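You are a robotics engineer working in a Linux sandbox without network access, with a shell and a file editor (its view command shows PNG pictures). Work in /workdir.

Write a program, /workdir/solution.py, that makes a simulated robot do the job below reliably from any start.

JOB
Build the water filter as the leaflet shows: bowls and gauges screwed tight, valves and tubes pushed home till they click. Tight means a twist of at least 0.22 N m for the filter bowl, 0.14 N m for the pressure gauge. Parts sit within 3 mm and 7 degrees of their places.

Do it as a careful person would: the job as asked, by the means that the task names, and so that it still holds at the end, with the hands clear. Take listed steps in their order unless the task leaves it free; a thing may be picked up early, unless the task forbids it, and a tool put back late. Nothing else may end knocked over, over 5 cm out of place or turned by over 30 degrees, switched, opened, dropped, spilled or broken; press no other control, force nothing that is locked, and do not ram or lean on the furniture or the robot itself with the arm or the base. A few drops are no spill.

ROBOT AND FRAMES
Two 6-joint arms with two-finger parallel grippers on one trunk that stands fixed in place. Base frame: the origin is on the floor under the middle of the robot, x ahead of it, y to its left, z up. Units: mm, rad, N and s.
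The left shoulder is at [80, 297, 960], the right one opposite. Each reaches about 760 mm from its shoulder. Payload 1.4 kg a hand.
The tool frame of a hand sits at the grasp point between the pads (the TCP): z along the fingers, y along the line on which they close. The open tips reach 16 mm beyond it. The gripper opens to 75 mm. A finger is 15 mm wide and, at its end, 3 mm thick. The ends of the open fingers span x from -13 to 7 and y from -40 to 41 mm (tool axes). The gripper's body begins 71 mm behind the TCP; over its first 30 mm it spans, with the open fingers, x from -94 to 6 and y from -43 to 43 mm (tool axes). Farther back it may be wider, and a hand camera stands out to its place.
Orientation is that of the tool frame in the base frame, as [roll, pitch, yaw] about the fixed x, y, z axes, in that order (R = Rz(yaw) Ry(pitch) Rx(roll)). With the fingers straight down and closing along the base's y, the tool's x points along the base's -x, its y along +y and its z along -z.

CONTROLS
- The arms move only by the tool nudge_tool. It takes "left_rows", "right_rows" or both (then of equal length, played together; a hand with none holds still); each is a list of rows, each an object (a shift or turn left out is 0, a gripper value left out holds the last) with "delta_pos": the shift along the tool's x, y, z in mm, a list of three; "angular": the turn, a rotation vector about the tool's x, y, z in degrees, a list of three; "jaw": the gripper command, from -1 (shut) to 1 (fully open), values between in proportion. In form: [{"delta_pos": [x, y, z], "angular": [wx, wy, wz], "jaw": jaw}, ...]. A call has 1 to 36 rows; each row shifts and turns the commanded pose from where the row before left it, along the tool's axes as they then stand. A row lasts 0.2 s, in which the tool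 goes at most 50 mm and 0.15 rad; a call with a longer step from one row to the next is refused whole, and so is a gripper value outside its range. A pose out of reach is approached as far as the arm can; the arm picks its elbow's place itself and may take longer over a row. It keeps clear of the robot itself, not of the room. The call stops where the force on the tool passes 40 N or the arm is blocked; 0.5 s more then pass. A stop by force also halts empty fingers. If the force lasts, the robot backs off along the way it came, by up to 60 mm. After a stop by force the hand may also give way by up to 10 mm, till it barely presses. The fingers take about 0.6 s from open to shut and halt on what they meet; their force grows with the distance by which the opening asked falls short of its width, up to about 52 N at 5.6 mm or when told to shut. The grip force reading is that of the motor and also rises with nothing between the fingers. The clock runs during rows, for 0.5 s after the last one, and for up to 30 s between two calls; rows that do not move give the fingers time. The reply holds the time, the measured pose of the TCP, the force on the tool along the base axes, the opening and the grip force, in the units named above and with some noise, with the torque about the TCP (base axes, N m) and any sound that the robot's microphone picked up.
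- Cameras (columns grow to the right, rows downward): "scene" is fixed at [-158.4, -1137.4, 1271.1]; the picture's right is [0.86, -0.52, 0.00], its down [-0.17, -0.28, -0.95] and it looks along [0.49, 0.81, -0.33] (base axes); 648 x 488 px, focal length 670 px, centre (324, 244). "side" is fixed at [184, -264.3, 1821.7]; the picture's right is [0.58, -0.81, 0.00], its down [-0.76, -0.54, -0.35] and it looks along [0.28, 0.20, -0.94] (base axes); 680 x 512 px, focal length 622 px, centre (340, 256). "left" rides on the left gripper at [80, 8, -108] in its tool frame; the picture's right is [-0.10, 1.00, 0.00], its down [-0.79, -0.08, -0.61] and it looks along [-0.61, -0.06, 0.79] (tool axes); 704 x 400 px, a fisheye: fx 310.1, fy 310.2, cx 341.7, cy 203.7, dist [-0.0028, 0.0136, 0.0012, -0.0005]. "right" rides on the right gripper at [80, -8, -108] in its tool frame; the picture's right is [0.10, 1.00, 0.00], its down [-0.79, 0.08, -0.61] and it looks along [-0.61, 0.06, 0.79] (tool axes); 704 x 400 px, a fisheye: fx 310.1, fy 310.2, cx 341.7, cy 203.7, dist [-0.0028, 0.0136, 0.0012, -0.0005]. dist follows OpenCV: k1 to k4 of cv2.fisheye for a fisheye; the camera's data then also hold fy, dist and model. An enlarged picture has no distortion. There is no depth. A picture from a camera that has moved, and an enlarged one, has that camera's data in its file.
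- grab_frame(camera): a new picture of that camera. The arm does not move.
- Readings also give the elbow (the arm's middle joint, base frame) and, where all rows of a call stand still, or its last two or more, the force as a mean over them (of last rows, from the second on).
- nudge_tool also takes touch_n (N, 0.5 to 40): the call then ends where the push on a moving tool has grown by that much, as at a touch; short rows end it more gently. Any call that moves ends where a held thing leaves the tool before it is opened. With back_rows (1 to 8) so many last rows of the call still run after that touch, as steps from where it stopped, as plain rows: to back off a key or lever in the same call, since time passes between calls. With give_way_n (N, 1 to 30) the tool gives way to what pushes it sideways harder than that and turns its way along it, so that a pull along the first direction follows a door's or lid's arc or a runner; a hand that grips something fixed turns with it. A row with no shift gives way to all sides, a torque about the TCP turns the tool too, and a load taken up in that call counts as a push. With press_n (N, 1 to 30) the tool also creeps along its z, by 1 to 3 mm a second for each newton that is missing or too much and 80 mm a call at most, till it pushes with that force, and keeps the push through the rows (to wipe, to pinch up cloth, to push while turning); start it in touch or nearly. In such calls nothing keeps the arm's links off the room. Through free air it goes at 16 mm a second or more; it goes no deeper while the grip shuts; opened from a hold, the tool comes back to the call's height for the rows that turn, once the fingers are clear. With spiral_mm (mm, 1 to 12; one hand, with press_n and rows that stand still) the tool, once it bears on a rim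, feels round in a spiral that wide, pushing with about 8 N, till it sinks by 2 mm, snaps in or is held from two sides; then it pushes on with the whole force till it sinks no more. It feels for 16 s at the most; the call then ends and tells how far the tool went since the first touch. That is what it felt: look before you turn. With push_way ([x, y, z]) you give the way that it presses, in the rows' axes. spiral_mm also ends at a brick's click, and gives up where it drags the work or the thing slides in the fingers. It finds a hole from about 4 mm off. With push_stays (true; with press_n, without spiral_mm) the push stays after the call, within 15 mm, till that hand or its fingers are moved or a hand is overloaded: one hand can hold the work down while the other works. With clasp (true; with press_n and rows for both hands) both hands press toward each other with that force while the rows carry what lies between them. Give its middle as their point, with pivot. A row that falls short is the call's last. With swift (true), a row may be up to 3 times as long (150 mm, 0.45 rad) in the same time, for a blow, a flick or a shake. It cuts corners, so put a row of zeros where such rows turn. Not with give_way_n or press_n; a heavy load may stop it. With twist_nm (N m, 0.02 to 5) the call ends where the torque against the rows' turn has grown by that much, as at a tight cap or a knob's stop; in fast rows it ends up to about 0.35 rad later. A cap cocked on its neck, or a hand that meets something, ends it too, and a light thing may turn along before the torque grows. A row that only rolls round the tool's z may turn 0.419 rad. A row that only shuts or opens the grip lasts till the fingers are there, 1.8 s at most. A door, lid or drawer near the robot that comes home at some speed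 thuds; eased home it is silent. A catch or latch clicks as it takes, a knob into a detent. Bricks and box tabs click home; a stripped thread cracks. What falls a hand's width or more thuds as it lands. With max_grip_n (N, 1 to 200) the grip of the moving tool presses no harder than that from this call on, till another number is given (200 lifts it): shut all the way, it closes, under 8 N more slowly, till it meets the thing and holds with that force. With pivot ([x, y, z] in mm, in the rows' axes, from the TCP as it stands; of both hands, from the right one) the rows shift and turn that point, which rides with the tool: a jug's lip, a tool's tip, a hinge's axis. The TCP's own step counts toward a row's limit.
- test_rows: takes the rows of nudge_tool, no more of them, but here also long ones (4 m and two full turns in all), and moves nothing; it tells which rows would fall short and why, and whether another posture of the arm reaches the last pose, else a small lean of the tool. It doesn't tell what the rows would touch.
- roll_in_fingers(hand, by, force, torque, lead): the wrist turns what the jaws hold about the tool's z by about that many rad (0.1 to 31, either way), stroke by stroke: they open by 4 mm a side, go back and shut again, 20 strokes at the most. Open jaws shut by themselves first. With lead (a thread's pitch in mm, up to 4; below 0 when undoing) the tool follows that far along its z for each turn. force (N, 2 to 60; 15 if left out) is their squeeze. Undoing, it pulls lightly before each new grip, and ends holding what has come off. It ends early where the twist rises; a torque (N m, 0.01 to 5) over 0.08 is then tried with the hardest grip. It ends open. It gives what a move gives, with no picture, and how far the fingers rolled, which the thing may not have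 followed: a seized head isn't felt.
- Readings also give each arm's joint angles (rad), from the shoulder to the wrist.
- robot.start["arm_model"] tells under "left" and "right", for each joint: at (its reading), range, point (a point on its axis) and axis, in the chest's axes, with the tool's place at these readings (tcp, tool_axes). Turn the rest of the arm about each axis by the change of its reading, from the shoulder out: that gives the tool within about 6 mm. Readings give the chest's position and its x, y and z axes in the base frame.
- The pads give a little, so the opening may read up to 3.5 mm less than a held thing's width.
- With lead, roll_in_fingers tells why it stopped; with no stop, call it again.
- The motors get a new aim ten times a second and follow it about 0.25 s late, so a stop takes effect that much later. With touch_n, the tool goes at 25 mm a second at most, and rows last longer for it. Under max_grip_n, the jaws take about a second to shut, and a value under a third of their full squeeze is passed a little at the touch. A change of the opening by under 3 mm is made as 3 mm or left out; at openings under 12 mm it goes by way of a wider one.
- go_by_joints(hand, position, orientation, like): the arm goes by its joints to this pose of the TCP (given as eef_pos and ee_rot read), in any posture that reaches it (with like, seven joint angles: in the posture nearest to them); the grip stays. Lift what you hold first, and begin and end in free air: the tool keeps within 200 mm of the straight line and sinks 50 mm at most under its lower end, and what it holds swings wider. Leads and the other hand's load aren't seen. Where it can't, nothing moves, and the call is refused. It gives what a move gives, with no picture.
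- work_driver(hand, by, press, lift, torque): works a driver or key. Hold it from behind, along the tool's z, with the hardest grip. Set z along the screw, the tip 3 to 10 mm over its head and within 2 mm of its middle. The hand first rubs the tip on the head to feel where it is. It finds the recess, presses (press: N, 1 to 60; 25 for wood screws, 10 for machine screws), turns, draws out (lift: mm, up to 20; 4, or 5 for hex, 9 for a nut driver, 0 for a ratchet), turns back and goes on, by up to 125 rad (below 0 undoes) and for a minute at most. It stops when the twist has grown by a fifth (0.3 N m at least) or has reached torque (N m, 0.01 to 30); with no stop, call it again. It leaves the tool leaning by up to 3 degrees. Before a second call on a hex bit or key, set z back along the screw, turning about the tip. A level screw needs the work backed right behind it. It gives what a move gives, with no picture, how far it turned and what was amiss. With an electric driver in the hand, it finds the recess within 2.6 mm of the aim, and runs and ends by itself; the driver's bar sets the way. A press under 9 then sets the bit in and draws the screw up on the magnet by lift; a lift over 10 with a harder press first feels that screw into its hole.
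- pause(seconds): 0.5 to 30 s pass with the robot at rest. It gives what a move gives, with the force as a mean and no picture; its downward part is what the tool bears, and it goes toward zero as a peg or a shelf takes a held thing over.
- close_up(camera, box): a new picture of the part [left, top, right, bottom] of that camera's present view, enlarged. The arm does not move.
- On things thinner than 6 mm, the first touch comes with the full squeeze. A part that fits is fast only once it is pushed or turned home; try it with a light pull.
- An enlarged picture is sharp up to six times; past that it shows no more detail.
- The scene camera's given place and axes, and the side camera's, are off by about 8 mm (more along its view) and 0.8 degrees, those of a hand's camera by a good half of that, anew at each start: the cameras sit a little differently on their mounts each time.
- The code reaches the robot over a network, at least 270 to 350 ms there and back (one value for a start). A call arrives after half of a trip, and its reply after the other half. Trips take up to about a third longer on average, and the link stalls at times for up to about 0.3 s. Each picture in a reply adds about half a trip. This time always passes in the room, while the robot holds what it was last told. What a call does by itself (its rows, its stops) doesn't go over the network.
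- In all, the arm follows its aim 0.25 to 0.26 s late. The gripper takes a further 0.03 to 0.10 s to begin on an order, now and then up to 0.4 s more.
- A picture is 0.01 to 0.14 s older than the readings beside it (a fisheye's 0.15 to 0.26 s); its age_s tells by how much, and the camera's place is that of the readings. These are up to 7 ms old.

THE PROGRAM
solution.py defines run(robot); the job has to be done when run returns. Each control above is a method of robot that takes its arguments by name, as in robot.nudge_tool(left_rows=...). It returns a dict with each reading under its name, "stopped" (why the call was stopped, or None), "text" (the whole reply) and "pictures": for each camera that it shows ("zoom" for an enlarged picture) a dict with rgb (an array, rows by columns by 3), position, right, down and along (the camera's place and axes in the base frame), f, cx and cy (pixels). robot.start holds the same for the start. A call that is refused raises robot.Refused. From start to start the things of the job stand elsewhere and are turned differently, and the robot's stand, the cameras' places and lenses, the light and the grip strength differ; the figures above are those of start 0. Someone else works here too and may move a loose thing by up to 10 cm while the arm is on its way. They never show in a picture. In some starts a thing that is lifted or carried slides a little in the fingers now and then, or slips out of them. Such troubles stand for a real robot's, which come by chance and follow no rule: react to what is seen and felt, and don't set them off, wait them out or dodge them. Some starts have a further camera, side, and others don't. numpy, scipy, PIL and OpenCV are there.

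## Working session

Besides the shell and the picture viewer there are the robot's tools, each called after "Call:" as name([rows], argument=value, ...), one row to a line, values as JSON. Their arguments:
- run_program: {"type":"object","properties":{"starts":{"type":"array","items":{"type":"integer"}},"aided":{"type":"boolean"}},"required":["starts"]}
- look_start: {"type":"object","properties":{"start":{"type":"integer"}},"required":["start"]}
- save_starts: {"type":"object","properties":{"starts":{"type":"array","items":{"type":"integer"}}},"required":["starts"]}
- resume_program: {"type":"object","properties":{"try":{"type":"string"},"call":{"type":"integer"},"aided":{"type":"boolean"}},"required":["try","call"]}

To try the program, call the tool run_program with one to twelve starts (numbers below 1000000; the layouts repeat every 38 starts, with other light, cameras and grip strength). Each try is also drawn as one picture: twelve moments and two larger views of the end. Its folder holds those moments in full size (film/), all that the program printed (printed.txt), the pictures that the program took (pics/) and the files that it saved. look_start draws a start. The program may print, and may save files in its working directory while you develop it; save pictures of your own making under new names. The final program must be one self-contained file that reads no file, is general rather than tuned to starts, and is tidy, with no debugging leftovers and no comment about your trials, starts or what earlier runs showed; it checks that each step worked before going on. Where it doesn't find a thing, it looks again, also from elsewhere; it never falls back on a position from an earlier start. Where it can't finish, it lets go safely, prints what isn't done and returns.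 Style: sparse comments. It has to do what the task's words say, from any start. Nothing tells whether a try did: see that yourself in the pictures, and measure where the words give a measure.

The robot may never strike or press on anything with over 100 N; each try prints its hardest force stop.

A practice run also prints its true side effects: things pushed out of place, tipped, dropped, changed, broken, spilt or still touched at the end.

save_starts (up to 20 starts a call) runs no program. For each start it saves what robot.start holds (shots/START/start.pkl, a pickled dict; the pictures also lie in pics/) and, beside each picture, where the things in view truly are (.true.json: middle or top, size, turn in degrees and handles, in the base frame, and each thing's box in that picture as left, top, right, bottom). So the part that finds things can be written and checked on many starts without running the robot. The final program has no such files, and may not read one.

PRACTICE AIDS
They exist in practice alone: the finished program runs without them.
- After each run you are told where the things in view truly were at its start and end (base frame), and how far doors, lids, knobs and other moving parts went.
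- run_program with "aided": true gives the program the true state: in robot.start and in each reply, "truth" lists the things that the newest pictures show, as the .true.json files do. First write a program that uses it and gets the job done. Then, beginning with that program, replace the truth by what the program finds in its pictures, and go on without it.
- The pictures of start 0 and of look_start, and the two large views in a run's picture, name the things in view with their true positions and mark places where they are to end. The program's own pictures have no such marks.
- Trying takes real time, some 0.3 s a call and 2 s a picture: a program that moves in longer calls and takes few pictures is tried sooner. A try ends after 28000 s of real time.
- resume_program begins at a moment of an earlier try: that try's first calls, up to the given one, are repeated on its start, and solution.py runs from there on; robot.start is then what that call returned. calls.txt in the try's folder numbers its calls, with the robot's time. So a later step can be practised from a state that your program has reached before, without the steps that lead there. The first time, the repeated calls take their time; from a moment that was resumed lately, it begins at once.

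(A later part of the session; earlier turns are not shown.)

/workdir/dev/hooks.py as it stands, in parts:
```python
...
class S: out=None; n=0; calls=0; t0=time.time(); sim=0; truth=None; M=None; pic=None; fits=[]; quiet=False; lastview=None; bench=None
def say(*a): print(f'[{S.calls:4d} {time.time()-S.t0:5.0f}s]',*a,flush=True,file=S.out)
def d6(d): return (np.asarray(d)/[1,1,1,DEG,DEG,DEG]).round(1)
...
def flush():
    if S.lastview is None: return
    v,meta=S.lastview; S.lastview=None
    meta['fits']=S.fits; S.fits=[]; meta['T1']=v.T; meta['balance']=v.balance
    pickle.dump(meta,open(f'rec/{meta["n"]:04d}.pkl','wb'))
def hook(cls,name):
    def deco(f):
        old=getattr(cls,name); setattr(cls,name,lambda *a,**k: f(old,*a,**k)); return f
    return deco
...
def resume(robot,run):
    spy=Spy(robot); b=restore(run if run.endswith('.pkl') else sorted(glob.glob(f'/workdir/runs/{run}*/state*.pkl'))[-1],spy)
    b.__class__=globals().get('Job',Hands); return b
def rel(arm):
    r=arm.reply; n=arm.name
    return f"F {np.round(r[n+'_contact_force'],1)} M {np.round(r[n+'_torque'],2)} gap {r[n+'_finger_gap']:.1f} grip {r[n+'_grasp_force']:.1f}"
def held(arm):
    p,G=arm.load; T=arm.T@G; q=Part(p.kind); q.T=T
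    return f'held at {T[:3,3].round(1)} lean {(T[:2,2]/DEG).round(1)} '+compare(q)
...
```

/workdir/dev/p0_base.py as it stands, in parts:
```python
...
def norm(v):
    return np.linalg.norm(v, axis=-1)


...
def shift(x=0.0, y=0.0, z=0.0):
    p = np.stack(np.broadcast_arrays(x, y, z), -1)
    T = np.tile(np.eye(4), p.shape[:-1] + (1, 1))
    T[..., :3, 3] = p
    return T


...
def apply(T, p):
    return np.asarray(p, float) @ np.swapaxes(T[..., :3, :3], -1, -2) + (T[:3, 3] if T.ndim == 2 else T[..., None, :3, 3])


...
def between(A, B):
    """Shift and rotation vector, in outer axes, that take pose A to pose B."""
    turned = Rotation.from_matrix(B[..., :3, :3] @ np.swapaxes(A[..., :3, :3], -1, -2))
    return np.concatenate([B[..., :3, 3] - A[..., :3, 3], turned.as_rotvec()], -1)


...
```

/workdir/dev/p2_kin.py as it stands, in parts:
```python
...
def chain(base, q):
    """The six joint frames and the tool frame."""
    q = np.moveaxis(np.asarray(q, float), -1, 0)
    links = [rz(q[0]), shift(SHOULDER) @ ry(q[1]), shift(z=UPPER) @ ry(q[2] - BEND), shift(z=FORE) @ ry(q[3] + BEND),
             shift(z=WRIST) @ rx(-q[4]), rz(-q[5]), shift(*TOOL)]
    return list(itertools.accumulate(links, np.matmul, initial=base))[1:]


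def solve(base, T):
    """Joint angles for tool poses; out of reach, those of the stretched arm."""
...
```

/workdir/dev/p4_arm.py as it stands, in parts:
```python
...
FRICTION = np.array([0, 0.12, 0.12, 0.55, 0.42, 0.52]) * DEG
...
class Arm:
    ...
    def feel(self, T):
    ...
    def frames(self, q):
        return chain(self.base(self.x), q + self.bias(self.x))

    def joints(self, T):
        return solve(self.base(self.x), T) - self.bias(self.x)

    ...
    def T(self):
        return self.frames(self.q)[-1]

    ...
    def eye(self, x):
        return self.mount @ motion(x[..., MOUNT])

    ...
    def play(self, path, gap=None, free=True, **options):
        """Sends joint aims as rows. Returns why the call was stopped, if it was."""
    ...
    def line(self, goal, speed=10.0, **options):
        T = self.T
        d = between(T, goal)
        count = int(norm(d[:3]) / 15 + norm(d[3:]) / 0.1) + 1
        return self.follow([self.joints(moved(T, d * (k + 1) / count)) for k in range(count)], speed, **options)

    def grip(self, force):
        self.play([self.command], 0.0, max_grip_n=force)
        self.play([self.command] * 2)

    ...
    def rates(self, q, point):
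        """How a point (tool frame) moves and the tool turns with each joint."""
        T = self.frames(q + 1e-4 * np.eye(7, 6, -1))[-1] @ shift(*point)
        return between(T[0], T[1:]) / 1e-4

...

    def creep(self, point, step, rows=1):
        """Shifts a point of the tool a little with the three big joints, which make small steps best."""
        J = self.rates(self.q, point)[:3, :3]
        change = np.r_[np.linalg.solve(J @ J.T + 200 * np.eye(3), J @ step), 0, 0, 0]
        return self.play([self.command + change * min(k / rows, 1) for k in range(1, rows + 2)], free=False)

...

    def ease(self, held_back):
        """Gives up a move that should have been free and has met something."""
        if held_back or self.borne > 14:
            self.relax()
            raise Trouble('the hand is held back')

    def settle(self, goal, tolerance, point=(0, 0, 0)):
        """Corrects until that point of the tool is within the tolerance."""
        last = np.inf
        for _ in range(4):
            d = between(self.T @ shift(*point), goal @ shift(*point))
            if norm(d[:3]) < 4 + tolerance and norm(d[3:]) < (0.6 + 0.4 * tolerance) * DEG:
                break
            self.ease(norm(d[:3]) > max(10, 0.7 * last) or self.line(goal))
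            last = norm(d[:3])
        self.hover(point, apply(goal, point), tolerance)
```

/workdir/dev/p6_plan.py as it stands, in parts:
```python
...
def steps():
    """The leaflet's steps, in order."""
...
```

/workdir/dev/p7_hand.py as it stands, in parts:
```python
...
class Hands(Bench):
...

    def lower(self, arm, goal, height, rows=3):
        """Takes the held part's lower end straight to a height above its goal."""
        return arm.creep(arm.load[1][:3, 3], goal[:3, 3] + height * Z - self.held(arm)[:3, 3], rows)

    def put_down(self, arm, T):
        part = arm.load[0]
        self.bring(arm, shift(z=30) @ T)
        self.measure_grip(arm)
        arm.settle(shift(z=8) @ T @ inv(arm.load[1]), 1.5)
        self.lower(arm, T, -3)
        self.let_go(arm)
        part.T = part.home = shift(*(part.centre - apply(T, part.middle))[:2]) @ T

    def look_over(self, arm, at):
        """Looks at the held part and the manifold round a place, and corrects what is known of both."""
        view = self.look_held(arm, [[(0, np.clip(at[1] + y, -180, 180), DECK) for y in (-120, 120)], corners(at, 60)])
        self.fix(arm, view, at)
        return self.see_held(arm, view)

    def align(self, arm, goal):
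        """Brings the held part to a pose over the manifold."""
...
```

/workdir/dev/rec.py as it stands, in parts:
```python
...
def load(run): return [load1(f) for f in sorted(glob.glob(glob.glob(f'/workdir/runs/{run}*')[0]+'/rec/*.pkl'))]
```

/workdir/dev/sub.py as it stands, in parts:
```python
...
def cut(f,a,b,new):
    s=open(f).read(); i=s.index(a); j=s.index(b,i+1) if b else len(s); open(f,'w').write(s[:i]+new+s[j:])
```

```bash
cd /workdir/dev; cat p8_job.py
```

```text
# ---------------------------------------------------------------- the job

# where to try a fitting: along the camera's line of sight, which is known least well, and across it
TRIES = [(0, 0), (0, 0), (1.6, 0), (-1.6, 0), (0.8, 1.3), (-0.8, -1.3), (3, 0), (-3, 0), (-0.8, 1.3), (0.8, -1.3), (4.4, 0), (-4.4, 0)]
# pitch, grip force, and the rise of the twist (N m) that counts as tight
THREADS = {BOWL: (3.0, 28.0, 0.26), GAUGE: (1.67, 20.0, 0.16)}


class Job(Hands):
    """Puts each part into its seat."""

    def __init__(self, robot):
        super().__init__(robot)
        self.steps = steps()

    def enter(self, arm, seat, goal):
        """Lowers the held part into its fitting; where it lands on the rim, it is tried a little aside."""
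        depth = min(seat.entry - seat.free, 7)
        for k, (along, across) in enumerate(TRIES):
            if k % 4 == 0:
                arm.settle(shift(z=seat.lift) @ goal @ inv(arm.load[1]), 4.0)
                self.measure_grip(arm)
                if seat.kind is BOWL:
                    self.align(arm, shift(z=seat.lift - 5) @ goal)
            self.align(arm, shift(z=seat.entry + 7) @ goal)
            sight = unit((goal - arm.camera(arm.x))[:3, 3] * [1, 1, 0])
            aim = shift(*(along * sight + across * np.cross(Z, sight))) @ goal
            arm.hover(arm.load[1][:3, 3], aim[:3, 3] + (seat.entry + 2.5) * Z, 0.8)
            self.lower(arm, aim, seat.entry - depth - 2, 1)
            arm.relax()
            self.look_over(arm, goal[:3, 3])
            off = between(goal, self.held(arm))
            if off[2] < seat.entry - 0.6 * depth and norm(off[:2]) < 4 + abs(along) and norm(off[3:5]) < 8 * DEG:
                return
            arm.line(shift(z=seat.entry + 6 - off[2]) @ arm.T)
        raise Trouble(f'the {seat.kind.name} does not go in')

    def push(self, arm, force):
        """Bears straight down on the held part, and eases off again."""
        lead, ramp = arm.lead(arm.q, arm.load[1][:3, 3], force), np.linspace(0, 1, int(force / 3) + 3)
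        return arm.play([arm.q + u * lead for u in (*ramp[1:], 1, 1, 1, *ramp[-2::-1], 0)], free=False)

    def fit_gasket(self, arm, seat, goal):
        self.enter(arm, seat, goal)
        self.lower(arm, goal, seat.drop - 2)
        self.let_go(arm)

    def fit_cartridge(self, arm, seat, goal):
        self.enter(arm, seat, goal)
        self.lower(arm, goal, -3)
        self.push(arm, 6.0)
        self.let_go(arm)

    def fit_plug(self, arm, seat, goal):
        """A valve or a tube is pushed ever harder till it clicks."""
        self.enter(arm, seat, goal)
        clicks = arm.clicks
        self.lower(arm, goal, seat.free - 1)
        for force in (6, 12, 17, 22, 27, 32, 36):
            self.push(arm, force)
            if arm.clicks > clicks:
                seat.begun.fast = True
                return self.let_go(arm)
        raise Trouble(f'the {seat.kind.name} does not click')

    def fit_threaded(self, arm, seat, goal):
        self.enter(arm, seat, goal)
        self.lower(arm, goal, seat.free - 1)
        self.let_go(arm)
        seat.begun.T, seat.strokes = shift(z=seat.free) @ seat.T, []

    def tighten(self, seat, part):
        """Takes a new hold of a part that stands on its thread, and screws it down."""
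        arm, grasp, angle = Planner(self, part).wrench(part.T)
        self.use(arm)
        self.travel(arm, arm.joints(part.T @ grasp @ shift(z=-STANDOFF)), part.kind.widths.min() + SPARE + 2)
        self.fix(arm, self.look_seat(arm, part), part.centre)
        self.reach_in(arm, part.T @ grasp)
        tight, needed = 0, THREADS[part.kind][2]
        for _ in np.arange(0, 6.5, angle / (2 * np.pi)):
            turns, twist = self.stroke(arm, seat, grasp, angle)
            tight += turns > 2.4 and twist > np.median([t for n, t in seat.strokes if n <= 2.4]) + needed
            if tight == 2:
                arm.line(arm.T @ shift(z=-STANDOFF))
                return arm
            arm.follow([arm.joints(part.T @ rz(-a) @ grasp) for a in np.linspace(angle, 0, 7)[1:]], 30.0)
            arm.settle(part.T @ grasp, 2.0)
        raise Trouble(f'the {part.kind.name} does not get tight')

    def stroke(self, arm, seat, grasp, angle):
        """Grips, turns and opens again; the pads slip once the part is well tight. Returns the turns so far and the twist."""
        part, (pitch, force, _), turns = seat.begun, THREADS[seat.kind], seat.turns + angle / (2 * np.pi)
        axis = apply(inv(grasp), grasp[2, 3] * Z)
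        arm.grip(force * np.clip(1 + 0.3 * (turns - 3.6), 1, 1.5))
        if abs(arm.gap - part.kind.widths.min()) > 6:
            raise Trouble(f'the fingers missed the {part.kind.name}')
        way = [arm.joints(shift(z=-pitch * a / (2 * np.pi)) @ part.T @ rz(-a) @ grasp) for a in np.linspace(0, angle, 7)[1:]]
        aims = [q + arm.lead(q, axis, 2.5) for q in arm.paced(way, 20.0)]
        stopped = arm.play([*aims, aims[-1]], free=False)
        twist = arm.twist(axis)
        arm.relax()
        arm.relax(part.kind.widths.min() + SPARE + 2)
        if stopped:
            raise Trouble(f'the hand was stopped while turning the {part.kind.name}')
        part.T = shift(z=-min(pitch * angle / (2 * np.pi), part.T[2, 3] - seat.T[2, 3])) @ part.T
        seat.strokes.append((turns, twist))
        return turns, twist

    def look_seat(self, arm, part):
        ends = [(0, np.clip(part.centre[1] + y, -180, 180), DECK) for y in (-110, 110)]
        return arm.look(np.vstack([corners(part.centre, part.radius + 10), ends]))

    def check(self, arm, seat, part, high=0.0):
        """Whether the part is seen in its seat, or up to so high above it. If not, it is noted as it was seen, or as lost."""
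        seen = None
        for turn in range(4):
            part.T = shift(z=high / 2) @ seat.T
            if turn or norm(arm.T[:3, 3] - part.centre) > 200:
                self.face(arm, part.centre, 240, 0.3 + turn)
            view = self.look_seat(arm, part)
            if self.fix(arm, view, part.centre):
                view.contrast, prior = 0.01, spread([2.5, 2.5, 2.5 + high / 3], 3) * (1 if turn < 2 else 8)
                fit = view.fit([part], self.bodies(part) + arm.own(), part.centre, spun(prior, part.kind, part.T))
                if fit.share > 0.55 and fit.count > 25:
                    seen, rise = motion(fit.step, part.centre) @ part.T, np.clip(fit.step[2], -high / 2, high / 2)
                    if norm(fit.step[:3] - rise * Z) < 3 and norm(fit.step[3:]) < 6 * DEG:
                        part.T = shift(z=rise) @ part.T
                        return True
        part.home, part.T = seat.T, seen
        return False

    def choose(self, seat):
        self.survey()
        for part in sorted((p for p in self.placed(seat.kind) if not p.fitted), key=lambda p: norm(p.centre - seat.T[:3, 3])):
            with contextlib.suppress(Trouble):
                return part, Planner(self, part).plan(seat)
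        raise Trouble(f'no {seat.kind.name} can be taken')

    def place(self, seat):
        """Takes a part to the seat, by way of rests on the bench if need be. Returns the arm that did it."""
        fit = (self.fit_gasket if seat.kind is GASKET else self.fit_cartridge if seat.kind in CARTRIDGES
               else self.fit_threaded if seat.kind in THREADS else self.fit_plug)
        for _ in range(8):
            part, move = self.choose(seat)
            if self.refresh(move.arm, part):
                self.take(move.arm, part, move.grip, move.heading)
                if move.last:
                    seat.begun = part
                    self.bring(move.arm, shift(z=seat.lift) @ move.goal)
                    fit(move.arm, seat, move.goal)
                    return move.arm
                self.put_down(move.arm, move.goal)
        raise Trouble('too many moves')

    def stays(self, arm, seat):
        """Whether an earlier try has left a part at the seat that need not be taken out again."""
        part, threaded = seat.begun, seat.kind in THREADS
        if not part or norm(((part.home if part.T is None else part.T) - seat.T)[:2, 3]) > 20:
            return False
        sound = part.fast or (seat.turns < 6 if threaded else seat.kind not in VALVES + TUBES)
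        return self.check(arm, seat, part, seat.free * threaded) and sound

    def fill(self, seat):
        arm = self.arms[int(seat.T[1, 3] < 0)]
        if not self.stays(arm, seat):
            arm = self.place(seat)
        if seat.kind in THREADS:
            arm = self.tighten(seat, seat.begun)
        if not self.check(arm, seat, seat.begun):
            raise Trouble(f'the {seat.kind.name} is not in its seat')
        seat.part, seat.begun.fitted = seat.begun, True
        for arm in self.arms:
            arm.snags = []

    def withdraw(self):
        """Puts down what a hand holds, and takes the hands off the work."""
        for arm in self.arms:
            arm.snags.append(arm.T)
            with contextlib.suppress(Trouble, self.robot.Refused):
                if arm.load:
                    arm.relax()
                    self.lift(arm)
                    self.put_down(arm, Planner(self, arm.load[0]).spare(arm))
            with contextlib.suppress(Trouble, self.robot.Refused):
                if not arm.load:
                    self.back_off(arm)

    def attempt(self, work, *arguments):
        try:
            work(*arguments)
            return True
        except (Trouble, self.robot.Refused) as trouble:
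            print(f'Trying again: {trouble}.')
            self.withdraw()
            return False

    def build(self):
        if not all(any(self.attempt(self.calibrate, arm) for _ in range(3)) for arm in self.arms):
            return
        self.survey()
        self.find_furniture()
        self.surveyed = True
        for step in self.steps:
            for _, seat in itertools.product(range(8), step):
                if not seat.part:
                    self.attempt(self.fill, seat)
            if not all(seat.part for seat in step):
                return

    def park(self):
        for arm in self.arms:
            if arm.load:
                self.let_go(arm)
            self.travel(arm, self.rest_pose(arm))


def run(robot):
    job = Job(robot)
    job.build()
    any(job.attempt(job.park) for _ in range(3))
    left = [seat.kind.name for step in job.steps for seat in step if not seat.part]
    print('Not fitted: ' + ', '.join(left) + '.' if left else 'The water filter is built.')
```

```bash
cd /workdir/dev; cat hooks.py; cat g.sh lg.sh tr.sh sub.py; cat pl6.py
```

```text
import dv, os, time, pickle, functools
from dv import *
class S: out=None; n=0; calls=0; t0=time.time(); sim=0; truth=None; M=None; pic=None; fits=[]; quiet=False; lastview=None; bench=None
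def say(*a): print(f'[{S.calls:4d} {time.time()-S.t0:5.0f}s]',*a,flush=True,file=S.out)
def d6(d): return (np.asarray(d)/[1,1,1,DEG,DEG,DEG]).round(1)
S.known=[]; S.active=None; S.troubles=[]; S.cap=12; S.same=5
def watch():
    if S.M is None or S.bench is None: return
    p=S.active; here=None
    if p is not None:
        a=next((a for a in S.bench.arms if a.load and a.load[0] is p),None)
        here=apply(a.T@a.load[1] if a else p.T if p.T is not None else p.home,p.middle)
    for t in S.truth:
        c=np.array(t['centre'])-S.M
        old=min((k for k in S.known if k[0]==t['name']),key=lambda k:norm(k[1]-c),default=None)
        if old is not None and norm(old[1]-c)>30: old=None
        if here is not None and p.kind.name in t['name'] and norm(c-here)<35:
            S.known=[k for k in S.known if k is not old]; continue
        if old is None: S.known.append([t['name'],c,t['yaw'],t.get('tilt',0)]); continue
        dy=(t['yaw']-old[2]+180)%360-180
        if norm(old[1]-c)>1.9 or abs(dy)>1.5 or abs(t.get('tilt',0)-old[3])>2:
            say('   NUDGED',t['name'],old[1],'by',c-old[1],'yaw',dy,'tilt',t.get('tilt')); old[1:]=c,t['yaw'],t.get('tilt',0)
class Spy:
    def __init__(s,robot):
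        S.out=open('log.txt','a'); s.r=robot; s.start=robot.start; s.Refused=robot.Refused; os.makedirs('rec',exist_ok=True); s.took(robot.start)
    def took(s,r):
        if 'truth' in r:
            S.truth=r['truth']
            g=[t['centre'] for t in r['truth'] if 'gasket' in t['name']]
            if S.M is None and len(g)==3: S.M=np.mean(g,0)*[1,1,0]+[150,0,740]
            watch()
    def __getattr__(s,name):
        def call(**kw):
            r=getattr(s.r,name)(**kw); S.calls+=1; s.took(r)
            if r.get('stopped'): say('   STOP',name,str(r['stopped'])[:200])
            snd=[l for l in r.get('text','').splitlines() if l and not l.startswith(('left','right','time','chest','stop')) and name!='close_up']
            if snd: say('   TEXT',snd,{k:v for k,v in r.items() if not k.startswith(('left','right','time','chest','text','pictures','truth','stopped'))})
            S.last=r
            if name=='close_up': S.pic=r['pictures']['zoom']
            return r
        return call
@(lambda f:(setattr(Arm,'play',(lambda old:lambda *a,**k:f(old,*a,**k))(Arm.play)),f)[1])
def _trace(old,a,path,gap=None,free=True,**k):
    T0=a.T
    try: return old(a,path,gap,free,**k)
    finally:
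        T=a.T; G=a.frames(path[-1])[-1]; b=S.bench; who=sys._getframe(2).f_code.co_name
        fr=sys._getframe(2); names=[]
        while fr and len(names)<3:
            if '/p' in fr.f_code.co_filename[-20:]: names.append(fr.f_code.co_name)
            fr=fr.f_back
        room=clearance(*a.balls(a.q[None]),b.bodies(S.active),-10)[0] if b else 0
        with open('trace.txt','a') as f: print(S.calls,a.name[0],'<'.join(names),len(path),'at',T[:3,3].round(1),'moved',d6(between(T0,T)),'short',d6(between(T,G)),rel(a),'room %.1f'%room,'q',a.q.round(2),file=f)
def flush():
    if S.lastview is None: return
    v,meta=S.lastview; S.lastview=None
    meta['fits']=S.fits; S.fits=[]; meta['T1']=v.T; meta['balance']=v.balance
    pickle.dump(meta,open(f'rec/{meta["n"]:04d}.pkl','wb'))
def hook(cls,name):
    def deco(f):
        old=getattr(cls,name); setattr(cls,name,lambda *a,**k: f(old,*a,**k)); return f
    return deco
@hook(Arm,'look')
def _(old,arm,*a,**k):
    flush(); v=old(arm,*a,**k); p=S.pic
    S.lastview=v,dict(n=S.calls,pic={k:x for k,x in p.items() if k!='rgb'},jpg=cv2.imencode('.jpg',p['rgb'][:,:,::-1],[cv2.IMWRITE_JPEG_QUALITY,96,cv2.IMWRITE_JPEG_SAMPLING_FACTOR,cv2.IMWRITE_JPEG_SAMPLING_FACTOR_444])[1],
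        T0=v.T,hand=arm.name,tool=arm.T,gap=arm.gap,truth=S.truth,M=S.M,q=arm.q,x=arm.x,P=arm.P,parts=[(q.kind.name,q.T,q.fitted) for q in S.bench.parts] if S.bench else None)
    return v
@hook(View,'fit')
def _(old,v,bodies,others,pivot,prior,*a,**k):
    F=old(v,bodies,others,pivot,prior,*a,**k)
    P,s,pa,pb=v.edges([b.at(motion(F.step,pivot)@b.T) for b in bodies],others)
    name=next((k.name for k in KINDS if k.solids is bodies[0].solids),'manifold' if bodies[0].solids is MANIFOLD.solids else 'other')
    if len(P):
        off,like,n=v.offsets(P,s,pa,pb,3); S.fits.append((name,F.share,F.count,v.pixel(P).astype(np.float32),(abs(off)<1.3+v.f/1500)&(like>0.35)))
    if not S.quiet: say(f'      fit {name} share {F.share:.2f} n {F.count} step',d6(F.step),'sd',d6(np.sqrt(np.diag(prior))),f'f {v.f:.0f}')
    return F
KINDS=[GASKET,BOWL,GAUGE,*CARTRIDGES,*VALVES,*TUBES]
def compare(part):
    if S.truth is None or S.M is None or part.T is None: return ''
    c=apply(part.T,[0,0,part.kind.height/2]); ts=[t for t in S.truth if part.kind.name in t['name']]
    if not ts: return 'no truth'
    t=min(ts,key=lambda t:norm(np.array(t['centre'])-S.M-c))
    return f"err {(c-(np.array(t['centre'])-S.M)).round(1)} yaw {np.arctan2(part.T[1,2],part.T[0,2])/DEG:.0f}/{t['yaw']} tilt {np.arccos(np.clip(part.T[2,2],-1,1))/DEG:.1f}/{t['tilt']}"
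@hook(Bench,'see')
def _(old,b,arm,view,part,*a,**k):
    r=old(b,arm,view,part,*a,**k); say('   see',part.kind.name,r,(part.centre.round(1),compare(part)) if r else ''); return r
@hook(Bench,'__init__')
def _(old,b,*a): old(b,*a); S.bench=b
@hook(Bench,'route')
def _(old,b,*a):
    t=time.time(); r=old(b,*a)
    if time.time()-t>0.5 or len(r)>1: say('   route',len(r),f'{time.time()-t:.1f}s')
    return r
def state(arm): return ' '.join(f'{n} {(arm.x[s]/([1,1,1,DEG,DEG,DEG] if n in("base","mount") else DEG)).round(2)}' for n,s in dict(base=BASE,off=OFFSET,sag=SAG,lash=LASH,mount=MOUNT).items())
import io
REG=[*KINDS,*[k.solids for k in KINDS],*[k.hull for k in KINDS],MANIFOLD,LEAFLET.solids,LEAFLET.hull,RACK.solids,HOLDER.solids]
def save(b):
    class P(pickle.Pickler):
        def persistent_id(s,o):
            if isinstance(o,Spy): return -1
            return next((i for i,r in enumerate(REG) if r is o),None) if isinstance(o,(list,Body)) else None
    for a in b.arms: a.reply={k:v for k,v in a.reply.items() if k!='pictures'}
    with open(f'state{S.calls:04d}.pkl','wb') as f: P(f).dump((b,S.calls,S.M))
def restore(path,robot=None):
    class U(pickle.Unpickler):
        def persistent_load(s,i): return robot if i==-1 else REG[i]
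    b,S.calls,S.M=U(open(path,'rb')).load(); S.bench=b
    for p in b.parts:
        Body.__init__(p,p.kind.solids,p.T,p.kind.hull)
        if not hasattr(p,'home'): p.home=p.kind.rests[0]
        if not hasattr(p,'fast'): p.fast=False
    for a in b.arms:
        if not hasattr(a,'snags'): a.snags=[]
        if not hasattr(a,'borne'): a.borne=a.squeeze=0
    for s in sum(getattr(b,'steps',[]),[]):
        if not hasattr(s,'strokes'): s.strokes,s.begun=[],s.part
    if not hasattr(b,'surveyed'):
        b.surveyed=True; b.steps=steps()
        for a in b.arms: a.clicks=0
        for st in b.steps:
            for s in st: s.part=next((p for p in b.parts if p.fitted and p.kind is s.kind and norm(p.T[:3,3]-s.T[:3,3])<9),None)
    return b

def resume(robot,run):
    spy=Spy(robot); b=restore(run if run.endswith('.pkl') else sorted(glob.glob(f'/workdir/runs/{run}*/state*.pkl'))[-1],spy)
    b.__class__=globals().get('Job',Hands); return b
def rel(arm):
    r=arm.reply; n=arm.name
    return f"F {np.round(r[n+'_contact_force'],1)} M {np.round(r[n+'_torque'],2)} gap {r[n+'_finger_gap']:.1f} grip {r[n+'_grasp_force']:.1f}"
def held(arm):
    p,G=arm.load; T=arm.T@G; q=Part(p.kind); q.T=T
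    return f'held at {T[:3,3].round(1)} lean {(T[:2,2]/DEG).round(1)} '+compare(q)
def snap(arm,points):
    v=arm.look(points); return v

@hook(Arm,'grip')
def _(old,arm,*a,**k):
    r=old(arm,*a,**k); say('   grip',rel(arm)); return r
@hook(Arm,'settle')
def _(old,arm,goal,tol=1.0,point=(0,0,0),*a,**k):
    n=S.calls; r=old(arm,goal,tol,point,*a,**k)
    if S.calls>n and not S.quiet: say(f'      settle {S.calls-n} calls tol {tol} left',d6(between(arm.T@shift(*point),goal@shift(*point))))
    return r
@hook(Hands,'see_held')
def _(old,b,arm,*a,**k):
    r=old(b,arm,*a,**k); say('   see_held',r,held(arm)); return r

def truth_of(b,arm,part):
    if S.truth is None: return ''
    c=part.centre if part.T is not None else apply(arm.T@arm.load[1],part.middle)
    ts=[t for t in S.truth if part.kind.name in t['name']]
    if not ts: return 'no truth'
    t=min(ts,key=lambda t:norm(np.array(t['centre'])-S.M-c)); return f"TRUE {np.array(t['centre'])-S.M} yaw {t['yaw']} tilt {t['tilt']}"

def old_state(b):
    for a in b.arms: a.x[2]+=1.0
    for p in b.parts:
        if p.T is not None: p.T=shift(z=1.0)@p.T
@hook(Planner,'plan')
def _(old,p,seat):
    t=time.time(); m=old(p,seat); k=p.kind
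    say(f'plan {k.name} at {p.part.centre.round()} c{m.cost:.1f} {m.arm.name} h{k.levels[m.grip]:.0f} t{k.tilts[m.grip]/DEG:.0f} {m.heading/DEG:.0f}','seat' if m.last else f'rest {m.goal[:3,3].round()} {m.goal[2,2]:.0f}',f'{time.time()-t:.1f}s'); return m
@hook(Arm,'hover')
def _(old,arm,point,goal,tol):
    n=S.calls; r=old(arm,point,goal,tol); d=apply(arm.T,point)-goal
    if tol<1 or S.calls-n>4: say(f'   hover {S.calls-n} calls tol {tol} left',d.round(1),f'el {arm.q[2]:.2f}')
    return r
@hook(Hands,'lower')
def _(old,b,arm,goal,h,*a):
    r=old(b,arm,goal,h,*a); say(f'   lower to {h:.1f} got',(b.held(arm)[:3,3]-goal[:3,3]).round(1),rel(arm)); return r
@hook(Arm,'twist')
def _(old,arm,*a):
    r=old(arm,*a); say(f'   twist {r:.2f}',rel(arm)); return r
@hook(Job,'check')
def _(old,b,arm,seat,part,*a):
    r=old(b,arm,seat,part,*a); q=Part(part.kind); q.T=seat.T
    say('check',part.kind.name,r,None if part.T is None else d6(between(seat.T,part.T)),truth_of(b,arm,q),'want',apply(seat.T,[0,0,part.kind.height/2])); return r
@hook(Job,'fill')
def _(old,b,seat):
    try: return old(b,seat)
    finally: save(b)
def feet(name):
    return [(np.round(np.array(t['centre'][:2])-S.M[:2]).tolist(),t['foot_top_z'][0]-740,t['yaw'],t['tilt']) for t in S.truth if name in t['name'] and t['foot_top_z'][0]>760 and np.hypot(*(np.array(t['centre'][:2])-S.M[:2]))<200]

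@hook(Job,'push')
def _(old,b,arm,f):
    r=old(b,arm,f); say('   push',f,'z %.1f'%b.held(arm)[2,3],rel(arm)); return r
@hook(Job,'attempt')
def _(old,b,work,*a):
    def w(*a):
        try: return work(*a)
        except Exception as t: say('TROUBLE',type(t).__name__,t); raise
    r=old(b,w,*a)
    if not r:
        save(b); S.troubles.append(sum(bool(s.part) for st in b.steps for s in st))
        if len(S.troubles)>=S.cap or S.troubles.count(S.troubles[-1])>=S.same: say('ABORT'); raise Abort()
    return r
@hook(Job,'find_furniture')
def _(old,b):
    old(b); b.surveyed=True; say('surveyed; lost',[p.kind.name for p in b.lost()]); save(b)
@hook(Hands,'put_down')
def _(old,b,arm,T):
    p=arm.load[0]; old(b,arm,T); say('put',p.kind.name,p.centre.round(1)); save(b)
@hook(Job,'enter')
def _(old,b,arm,seat,goal):
    n=S.calls; save(b); old(b,arm,seat,goal); say('entered',seat.kind.name,S.calls-n,'calls')
def carry_on(b):
    try:
        for step in b.steps:
            for _, seat in itertools.product(range(8), step):
                if not seat.part: b.attempt(b.fill, seat)
            if not all(seat.part for seat in step): break
        b.attempt(b.park); say('LEFT',[s.kind.name for st in b.steps for s in st if not s.part])
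    except Abort: pass
    finally: flush()
def whole(robot):
    S.quiet=True
    try: dv.run(Spy(robot)); say('LEFT',[s.kind.name for st in S.bench.steps for s in st if not s.part])
    except Abort: pass
    finally: flush()

@hook(Hands,'take')
def _(old,b,arm,part,*a):
    S.active=part; return old(b,arm,part,*a)

@hook(Planner,'wrench')
def _(old,p,T):
    t=time.time(); a,g,s=old(p,T); say(f'wrench {a.name} z',g[:3,2].round(2),f'span {s/DEG:.0f} {time.time()-t:.1f}s'); return a,g,s

@hook(Job,'choose')
def _(old,b,seat):
    try: r=old(b,seat); S.none=0; return r
    except Trouble:
        S.none=getattr(S,'none',0)+1
        if S.none>=2: say('ABORT'); save(b); raise Abort()
        raise
class Abort(Exception): pass
#!/bin/bash
# g.sh RUN_startS from to [regex] [width]
awk -v a=$2 -v b=$3 '{n=substr($0,2,4)+0} n>=a && n<=b' /workdir/runs/$1/log.txt | grep -v "TEXT \['stops so\|route" | grep -E "${4:-.}" | sed 's/held at//; s/yaw [-0-9./]* //; s/M \[[^]]*\]//; s/array//; s/ *[0-9]*s\]/]/; s/  */ /g; s/; the commanded pose.*//' | cut -c1-${5:-150}
#!/bin/bash
# lg.sh RUN [grep-args]: short log
for d in /workdir/runs/$1*; do echo "== $d"; sed -n '/plan /,$p' $d/log.txt | grep -v "TEXT \['stops so\|   see [a-z ]*True\|route\|fit " | grep -E "${2:-.}" | sed 's/held at//; s/yaw [-0-9./]* //; s/  */ /g' | cut -c1-${3:-150}; done
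#!/bin/bash
awk -v a=$2 -v b=$3 '$1>=a && $1<=b' /workdir/runs/$1/trace.txt | sed 's/  */ /g; s/\[ /[/g; s/ q \[.*//; s/M \[[^]]*\]//' | cut -c1-210
def sub(f,a,b,n=1):
    s=open(f).read(); assert s.count(a)>=1,(f,a); open(f,'w').write(s.replace(a,b) if n==0 else s.replace(a,b,n))
def cut(f,a,b,new):
    s=open(f).read(); i=s.index(a); j=s.index(b,i+1) if b else len(s); open(f,'w').write(s[:i]+new+s[j:])
from pl1 import *
import multiprocessing,hooks
def plan_all(b,tag,verbose=False):
    out=[]
    for seat in sum(steps(),[]):
        ps=sorted((p for p in b.parts if p.kind is seat.kind and not p.fitted),key=lambda p:norm(p.centre-seat.T[:3,3]))
        if not ps: p=Part(seat.kind); p.T=seat.T; p.fitted=True; b.parts.append(p); continue
        for p in ps:
            t=time.time(); T0=p.T; line=f'{tag} {seat.kind.name[:12]:12s} {p.centre[:2].round()} yaw {np.arctan2(p.T[1,2],p.T[0,2])/DEG:.0f}'; c=None; n=0
            try:
                for n in range(1,5):
                    m=Planner(b,p).plan(seat); c=c or m.cost
                    line+=f' | c{m.cost:.0f} {m.arm.name[0]} h{p.kind.levels[m.grip]:.0f} t{p.kind.tilts[m.grip]/DEG:.0f} {m.heading/DEG:.0f} '+('' if m.last else f'{m.goal[:2,3].round()}{"L" if abs(m.goal[2,2])<.5 else ""}')
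                    if m.last: break
                    p.T=m.goal
                if p.kind in (BOWL,GAUGE):
                    p.T=shift(z=seat.free)@seat.T; a,g,s=Planner(b,p).wrench(p.T); line+=f' W {a.name[0]} t{np.arccos(-g[2,2])/DEG:.0f} x{s/DEG:.0f}'
                break
            except Trouble as e: line+=' FAIL'; c=99; p.T=T0
        out.append((c,n,seat.kind.name,line+f' {time.time()-t:.1f}s')); p.T=seat.T; p.fitted=True
    return out
def real(n): return plan_all(layout(n),f'L{n}')
if __name__=='__main__':
    hooks.S.out=open('/dev/null','w')
    res=sum(multiprocessing.Pool(2).map(real,range(12)),[])
    for c,n,k,l in res:
        if c>float(sys.argv[1]) or len(sys.argv)>2 and sys.argv[2] in k: print(l)
    print('moves',sum(r[1] for r in res)/12)
```

```bash
cd /workdir; cat solution.py; ls runs | tail -15; tail -30 runs/051*/log.txt | cut -c1-170; cat dev/dv.py; cat dev/show.py | head -40
```

```text
import sys
sys.path.insert(0,'/workdir/dev')
from hooks import *
def run(robot):
    r=Spy(robot); b=Job(r); a=b.arms[0]; out={}
    for el in (0.7,1.0,1.4):
        q0=np.array([0.5,1.19-el/2,el,0,0.04,0.09]); q0[3]=2.75-q0[1]-q0[2]
        a.follow([q0]); T0=a.frames(q0)[-1]
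        J=a.rates(q0,(0,0,0))[:3,:3]
        ups={'line8':a.joints(shift(z=8)@T0)-q0,'creep8':np.r_[np.linalg.solve(J.T,8*Z),0,0,0],
             'wrist':np.r_[np.linalg.solve(J.T,6*Z-a.rates(q0,(0,0,0))[3,:3]*1.5*DEG),1.5*DEG,0,0],'line16':a.joints(shift(z=16)@T0)-q0}
        for name,up in ups.items():
            res=[]
            for k in range(14):
                a.play([q0+u*up for u in (0.5,1,1,0.75,0.5,0.25,0.08,0,0)],free=False)
                res.append(np.r_[(rz(-0.5)@a.T)[:3,3]-(rz(-0.5)@T0)[:3,3],(a.q-q0)/DEG])
            out[el,name]=np.array(res)
    pickle.dump(out,open('steps.pkl','wb'))
047_start48
048_start39
049_start38
049_start39
049_start40
049_start41
049_start42
049_start44
049_start45
049_start46
049_start47
049_start48
050_start47
050_start48
051_start47
import glob, os, pickle, sys, time
_here=os.path.dirname(os.path.abspath(__file__))
for _f in sorted(glob.glob(_here+'/p[0-9]*.py')):
    exec(compile(open(_f).read(),_f,'exec'))
sys.path.insert(0,_here+'/..')
from mont import montage
np.set_printoptions(suppress=True,precision=2,linewidth=170)
def camT(p):
    T=np.eye(4); T[:3,:3]=Rotation.from_matrix(np.array([p['right'],p['down'],p['along']]).T).as_matrix(); T[:3,3]=p['position']; return T
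def draw(view,bodies,others=(),im=None,label=None):
    im=np.clip(view.rgb[:,:,::-1],0,255).astype(np.uint8).copy() if im is None else im
    P,s,a,b=view.edges(bodies,others)
    if len(P):
        off,like,n=view.offsets(P,s,a,b,3)
        for uv,o,l in zip(view.pixel(P),off,like):
            cv2.circle(im,tuple(int(x) for x in np.round(uv*16)),20,(0,255,0) if abs(o)<1.5 and l>0.35 else (255,0,255),-1,cv2.LINE_AA,4)
    if label is not None: cv2.putText(im,str(label),(5,25),0,0.8,(0,255,255),2)
    return im
import sys,pickle,glob,cv2,numpy as np
sys.path.insert(0,'/workdir')
from mont import montage
# show.py RUN cols scale ids...   (an id picks the last picture at or before that call; suffix r = raw)
def load(f):
    d=pickle.load(open(f,'rb')); d['pic']['rgb']=cv2.imdecode(d['jpg'],1)[:,:,::-1].copy(); return d
def files(run): return sorted(glob.glob(glob.glob(f'/workdir/runs/{run}*')[0]+'/rec/*.pkl'))
if __name__=='__main__':
    ims=[]
    for a in sys.argv[4:]:
        run,a=a.split(':') if ':' in a else (sys.argv[1],a)
        f=[f for f in files(run) if int(f[-8:-4])<=int(a.rstrip('r'))][-1]; d=load(f)
        im=np.clip(d['pic']['rgb']*np.float32(d['balance'])*1.15,0,255).astype(np.uint8)[:,:,::-1].copy()
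        if not a.endswith('r'):
            best={}
            for x in d['fits']:
                if x[0] not in best or x[1]>best[x[0]][1] or x[0]=='manifold': best[x[0]]=x
            for k,(name,share,count,uv,ok) in enumerate(best.values()):
                for p,o in zip(uv,ok): cv2.circle(im,tuple(int(x) for x in np.round(p*16)),22,(0,255,0) if o else (255,0,255),-1,cv2.LINE_AA,4)
                cv2.putText(im,f'{name} {share:.2f} {count}',(5,55+22*k),0,0.65,(0,255,255),2)
        cv2.putText(im,f'{d["n"]} {d["hand"]}',(5,28),0,0.9,(0,255,255),2); ims.append(im)
    montage(ims,int(sys.argv[2]),'/tmp/m.png',float(sys.argv[3]))
```

```bash
cd /workdir; python3 - <<'E'
import pickle,numpy as np
np.set_printoptions(suppress=True,precision=2,linewidth=170)
o=pickle.load(open('runs/051_start47/steps.pkl','rb'))
for k,v in o.items(): print(k,'mean',v[1:].mean(0),'\n      sd',v[1:].std(0))
E
ls runs/049_start40 | head -50; grep -c . runs/049_start40/trace.txt; awk '{print $3}' runs/049_start42/trace.txt | sort | uniq -c | sort -rn | head -40
```

```text
(0.7, 'line8') mean [-3.52 -0.58 -3.17  0.    0.12  0.25  0.67 -0.11 -0.08] 
      sd [0.83 0.2  1.25 0.05 0.32 0.59 0.29 0.04 0.04]
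(0.7, 'creep8') mean [-2.53 -0.95 -0.51  0.01 -0.94  1.72 -0.66 -0.16 -0.09] 
      sd [1.11 0.16 1.46 0.06 0.21 0.47 0.18 0.06 0.04]
(0.7, 'wrist') mean [-4.13 -0.96 -5.4   0.   -0.22  1.38 -0.01 -0.15 -0.08] 
      sd [0.48 0.15 1.26 0.04 0.19 0.51 0.33 0.06 0.04]
(0.7, 'line16') mean [-4.17 -0.64 -5.07  0.1   0.55 -0.17  1.14 -0.14 -0.09] 
      sd [0.48 0.14 0.9  0.05 0.23 0.51 0.29 0.01 0.03]
(1.0, 'line8') mean [-2.54  0.9  -1.69  0.07  0.14  0.05  0.56 -0.14  0.01] 
      sd [0.42 0.13 1.07 0.04 0.1  0.25 0.14 0.02 0.02]
(1.0, 'creep8') mean [-1.62  0.85 -1.59  0.07 -0.4   1.05 -0.54 -0.17  0.  ] 
      sd [1.09 0.15 1.54 0.06 0.13 0.45 0.24 0.05 0.04]
(1.0, 'wrist') mean [-1.98  0.91 -3.2   0.06 -0.05  0.84 -0.27 -0.11  0.03] 
      sd [0.58 0.08 1.29 0.03 0.1  0.33 0.2  0.02 0.04]
(1.0, 'line16') mean [-2.37  0.91 -4.42  0.07 -0.14  1.19 -0.48 -0.13  0.  ] 
      sd [0.59 0.12 0.96 0.04 0.07 0.24 0.12 0.02 0.03]
(1.4, 'line8') mean [-1.05  0.22 -0.71 -0.01 -0.17  0.48 -0.25 -0.15  0.02] 
      sd [0.57 0.1  0.92 0.06 0.08 0.2  0.17 0.04 0.04]
(1.4, 'creep8') mean [-0.22  0.26 -1.97 -0.02 -0.29  0.98 -0.98 -0.11  0.03] 
      sd [1.02 0.12 0.89 0.04 0.19 0.31 0.15 0.04 0.03]
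(1.4, 'wrist') mean [-1.67  0.14 -3.09 -0.02 -0.14  0.97 -0.64 -0.17  0.  ] 
      sd [0.68 0.13 0.91 0.04 0.07 0.24 0.11 0.04 0.04]
(1.4, 'line16') mean [-1.14  0.07 -2.35  0.01 -0.16  0.84 -0.62 -0.19 -0.01] 
      sd [0.77 0.19 1.   0.07 0.09 0.28 0.13 0.03 0.05]
calls.txt
film
film.png
log.txt
pics
printed.txt
rec
solution.py
state0074.pkl
state0089.pkl
state0108.pkl
state0124.pkl
state0153.pkl
state0168.pkl
state0189.pkl
state0206.pkl
state0224.pkl
state0243.pkl
state0262.pkl
state0278.pkl
state0302.pkl
state0326.pkl
state0455.pkl
state0477.pkl
state0603.pkl
state0626.pkl
state0746.pkl
state0752.pkl
state0754.pkl
state0786.pkl
state0805.pkl
state0991.pkl
state1016.pkl
state1195.pkl
state1206.pkl
state1208.pkl
state1227.pkl
state1239.pkl
state1252.pkl
state1254.pkl
state1274.pkl
state1508.pkl
state1530.pkl
state1546.pkl
state1567.pkl
state1593.pkl
state1609.pkl
state1639.pkl
state1654.pkl
state1687.pkl
1392
    186 creep<hover<settle
    164 relax<stroke<tighten
    164 grip<stroke<tighten
    131 creep<hover<enter
     86 follow<line<settle
     82 stroke<tighten<fill
     77 follow<tighten<fill
     49 follow<travel<face
     46 grip<take<place
     24 creep<lower<enter
     21 follow<travel<take
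     21 follow<line<lift
     20 follow<travel<bring
     20 follow<line<let_go
     18 follow<travel<use
     15 push<fit_plug<place
     10 relax<let_go<put_down
     10 relax<let_go<fit_threaded
     10 relax<enter<fit_plug
      9 follow<line<enter
      8 relax<let_go<fit_plug
      6 relax<let_go<fit_gasket
      6 relax<let_go<fit_cartridge
      6 relax<enter<fit_threaded
      5 follow<travel<tighten
      5 follow<line<tighten
      5 creep<lower<put_down
      5 creep<lower<fit_threaded
      4 relax<enter<fit_gasket
      4 relax<enter<fit_cartridge
      4 relax<back_off<withdraw
      4 creep<lower<fit_plug
      3 push<fit_cartridge<place
      3 creep<lower<fit_gasket
      3 creep<lower<fit_cartridge
      2 relax<take<place
      2 follow<travel<park
      2 follow<travel<calibrate
      1 follow<back_off<withdraw
```

```bash
cd /workdir; for s in 38 41 47 42; do echo == $s; awk '$1<420 && /enter|align|fit_gasket/' runs/049_start$s/trace.txt | sed 's/  */ /g; s/\[ /[/g' | sed -E 's/^([0-9]+) . ([a-z_<]+) [0-9]+ at (\[[^]]*\]).* gap ([0-9.]+) grip ([0-9.]+).*/\1 \3 \4/' | head -24 | awk '{printf "%s z%s g%s | ", $1,$4,$NF} END{print ""}'; done; dev/g.sh 049_start41 74 200 'see_held|lower|entered|plan|check|TROUBLE' 130 | head -40
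```

```text
== 38
92 z64.7] g55.5 | 93 z64.8] g55.5 | 94 z57.4] g55.5 | 95 z55.5] g55.5 | 98 z51.4] g55.5 | 99 z51. g55.5 | 100 z51. g69.4 | 286 z70.6] g54.7 | 287 z70.1] g54.7 | 288 z65.8] g54.7 | 289 z66.6] g54.7 | 290 z57.3] g54.7 | 291 z57. g54.7 | 293 z57.5] g54.7 | 294 z59.5] g54.7 | 295 z61.5] g68.6 | 
== 41
131 z70.4] g54.7 | 132 z70.8] g54.7 | 133 z69.5] g54.7 | 134 z68.3] g54.7 | 135 z68.2] g54.7 | 136 z60.3] g54.7 | 137 z62.1] g54.7 | 140 z56.7] g54.7 | 141 z57.2] g54.7 | 142 z55.9] g68.7 | 311 z67.9] g55.4 | 312 z66.2] g55.4 | 313 z65.3] g55.4 | 314 z64.5] g55.4 | 315 z64.3] g55.4 | 316 z64.2] g55.4 | 317 z62.5] g55.4 | 318 z62.3] g55.4 | 319 z64.2] g55.4 | 320 z64.2] g55.4 | 321 z53.7] g55.4 | 322 z55. g55.4 | 325 z50.3] g55.4 | 326 z48.5] g55.4 | 
== 47
108 z73.7] g55.2 | 109 z69.7] g55.2 | 110 z70.7] g55.2 | 111 z66.4] g55.2 | 112 z71.8] g55.2 | 113 z65.8] g55.2 | 114 z66.6] g55.2 | 115 z72.2] g55.2 | 116 z66.3] g55.2 | 117 z75. g55.2 | 118 z59.5] g55.3 | 119 z57.9] g55.3 | 122 z71.2] g55.3 | 380 z64.5] g55.4 | 381 z67.1] g55.4 | 382 z67.1] g55.4 | 383 z67. g55.4 | 384 z68.5] g55.4 | 385 z61.5] g55.4 | 386 z68.6] g55.4 | 387 z65.2] g55.4 | 388 z60.1] g55.4 | 389 z67.8] g55.4 | 390 z55.8] g55.4 | 
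== 42
115 z70.5] g54.9 | 116 z68.1] g54.9 | 117 z68.2] g54.9 | 118 z68.9] g54.9 | 119 z58.5] g54.9 | 120 z58.7] g54.9 | 123 z55.7] g55.1 | 124 z54.6] g55.1 | 125 z53.4] g68.9 | 149 z65.2] g55.4 | 150 z65.1] g55.4 | 151 z65.1] g55.4 | 152 z65. g55.4 | 153 z65.2] g55.4 | 154 z65.1] g55.4 | 155 z63.1] g55.4 | 156 z58.3] g55.4 | 157 z59.1] g55.4 | 160 z60.8] g55.4 | 165 z66.1] g55.4 | 166 z66.6] g55.4 | 167 z64.2] g55.4 | 168 z63.8] g55.4 | 169 z64.7] g55.4 | 
[ 79] plan gasket at [-149. 88. 15.] c4.2 left h3 t20 285 seat 2.4s
[ 104] see_held 0.9855072463768116 [ 9.1 78.4 51.2] lean [-0.7 0.8] err [ 1.1 0.4 -0.8] tilt 1.0/1
[ 111] see_held 0.9794520547945206 [12. 78.7 56.4] lean [-1.3 1. ] err [ 1. -0.2 -0.6] tilt 1.7/2
[ 116] see_held 0.9931972789115646 [10.9 79.6 55. ] lean [ 0.1 -0.1] err [ 0.9 -0.4 -1. ] tilt 0.2/0
[ 120] see_held 1.0 [10.3 78.6 55.2] lean [-0. -0.2] err [ 0.3 -0.4 -0.8] tilt 0.3/1
[ 127] see_held 0.9794520547945206 [12. 77.8 57.2] lean [-0.2 -0.3] err [ 1. -0.2 -0.8] tilt 0.3/1
[ 130] see_held 0.9726027397260274 [10.5 78.6 55.9] lean [ 0.1 -0.3] err [ 0.5 -0.4 -1.1] tilt 0.3/1
[ 136] lower to 12.0 got [-1.1 0.8 14.5] F [-8.2 3.5 3.6] gap 54.7 grip 8.3
[ 139] see_held 0.954954954954955 [11.1 79.1 45.6] lean [ 6.9 -2. ] err [ 0.5 0. -1.4] tilt 7.2/7
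[ 139] entered gasket 38 calls
[ 140] lower to 7.0 got [-1.9 1.6 11.1] F [-0.9 0.3 6.3] gap 54.7 grip 8.9
[ 154] check gasket False [ 0.4 0.5 10.6 4.8 19.8 -0. ] TRUE [ 9. 80. 45.] tilt 20 want [ 8.5 80. 33. ]
[ 154] TROUBLE Trouble the gasket is not in its seat
[ 156] plan gasket at [10. 80. 43.] c13.0 left h3 t35 345 seat 0.8s
[ 185] TROUBLE Trouble the gasket slipped out of the fingers
```

```bash
cd /workdir; cp -r dev bak/dev_d; ls runs/049_start41/state* | head -4; cd dev; python3 - <<'E'
from sub import *
cut('p4_arm.py','    def creep(self','    def ease(self','''    def hop(self, goal, point, back, **options):
        """Backs off by a vector and comes onto the goal anew, which lands better than a small step does."""
        q = self.joints(goal)
        up = self.joints(shift(*back) @ goal) - q
        swings = abs(up) > FRICTION
        # wrist joints that friction would hold are left alone, and the big joints make up for them
        idle = ~swings & (abs(q - self.q) < 1.5 * FRICTION)
        q = np.where(idle, self.q, q)
        J = self.rates(q, point)[:3, :3]
        q[:3] += np.linalg.solve(J @ J.T + 200 * np.eye(3), J @ apply(goal - self.frames(q)[-1], point))
        lag = np.where(idle, self.command - self.q, FRICTION * np.sign(np.where(swings, -up, q - self.q)))
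        top, rows = q + up + np.where(swings, -lag, lag), int(norm(back) / 3) + 3
        aims = [(self.command + top) / 2, top, top, *(q + lag + u ** 1.5 * up for u in np.linspace(1, 0, rows)[1:]), q + lag]
        self.feel(chain(self.nominal, q + up)[-1])
        return self.play(aims, **options)

''')
cut('p4_arm.py','    def settle(self',None,'''    def settle(self, goal, tolerance, point=(0, 0, 0)):
        """Corrects until that point of the tool is within the tolerance."""
        back, last = 9 * (Z if self.load else -goal[:3, 2]), np.inf
        for _ in range(7):
            d = between(self.T @ shift(*point), goal @ shift(*point))
            if norm(d[:3] * [1, 1, 0.6]) < tolerance and norm(d[3:]) < (0.9 + 0.4 * tolerance) * DEG:
                break
            far = norm(d[:3]) > 8 or norm(d[3:]) > 4 * DEG
            self.ease(norm(d[:3]) > max(10, 0.7 * last) or (self.line(goal) if far else self.hop(goal, point, back)))
            last = norm(d[:3])


''')
cut('p7_hand.py','    def lower(self','    def put_down','''    def lower(self, arm, goal, height):
        """Takes the held part's lower end straight to a height above its goal."""
        return arm.line(shift(*(goal[:3, 3] + height * Z - self.held(arm)[:3, 3])) @ arm.T, 4.0, free=False)

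''')
cut('hooks.py',"@hook(Arm,'hover')","@hook(Hands,'lower')",'''@hook(Arm,'hop')
def _(old,arm,goal,point,back,**k):
    r=old(arm,goal,point,back,**k)
    if k or getattr(S,'hops',0): say('   peck' if k else '   hop',d6(between(goal@shift(*point),arm.T@shift(*point))),f'el {arm.q[2]:.2f}',rel(arm) if k else '')
    return r
''')
E
grep -n "hover\|creep" p*.py
cat > /workdir/solution.py <<'E'
import sys
sys.path.insert(0,'/workdir/dev')
from hooks import *
def run(robot):
    b=resume(robot,sorted(glob.glob('/workdir/runs/049_start41/state*.pkl'))[1]); S.quiet=True; S.hops=1
    a=next(a for a in b.arms if a.load); seat=b.steps[0][0]; goal=seat.T@rz(np.arctan2(b.held(a)[1,0],b.held(a)[0,0]))
    say(held(a),rel(a))
    b.align(a,shift(z=seat.entry+7)@goal)
    for f in (12,20,30):
        a.grip(f); b.look_over(a,goal[:3,3])
    a.grip(12)
    for k in range(6):
        a.line(shift(z=6)@a.T); say(held(a),rel(a))
    b.look_over(a,goal[:3,3])
    for k in range(6):
        a.line(shift(z=-6)@a.T); say(held(a),rel(a))
    b.look_over(a,goal[:3,3])
    flush()
E
```

```text
runs/049_start41/state0079.pkl
runs/049_start41/state0101.pkl
runs/049_start41/state0154.pkl
runs/049_start41/state0156.pkl
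p8_job.py:28:            arm.hover(arm.load[1][:3, 3], aim[:3, 3] + (seat.entry + 2.5) * Z, 0.8)
```

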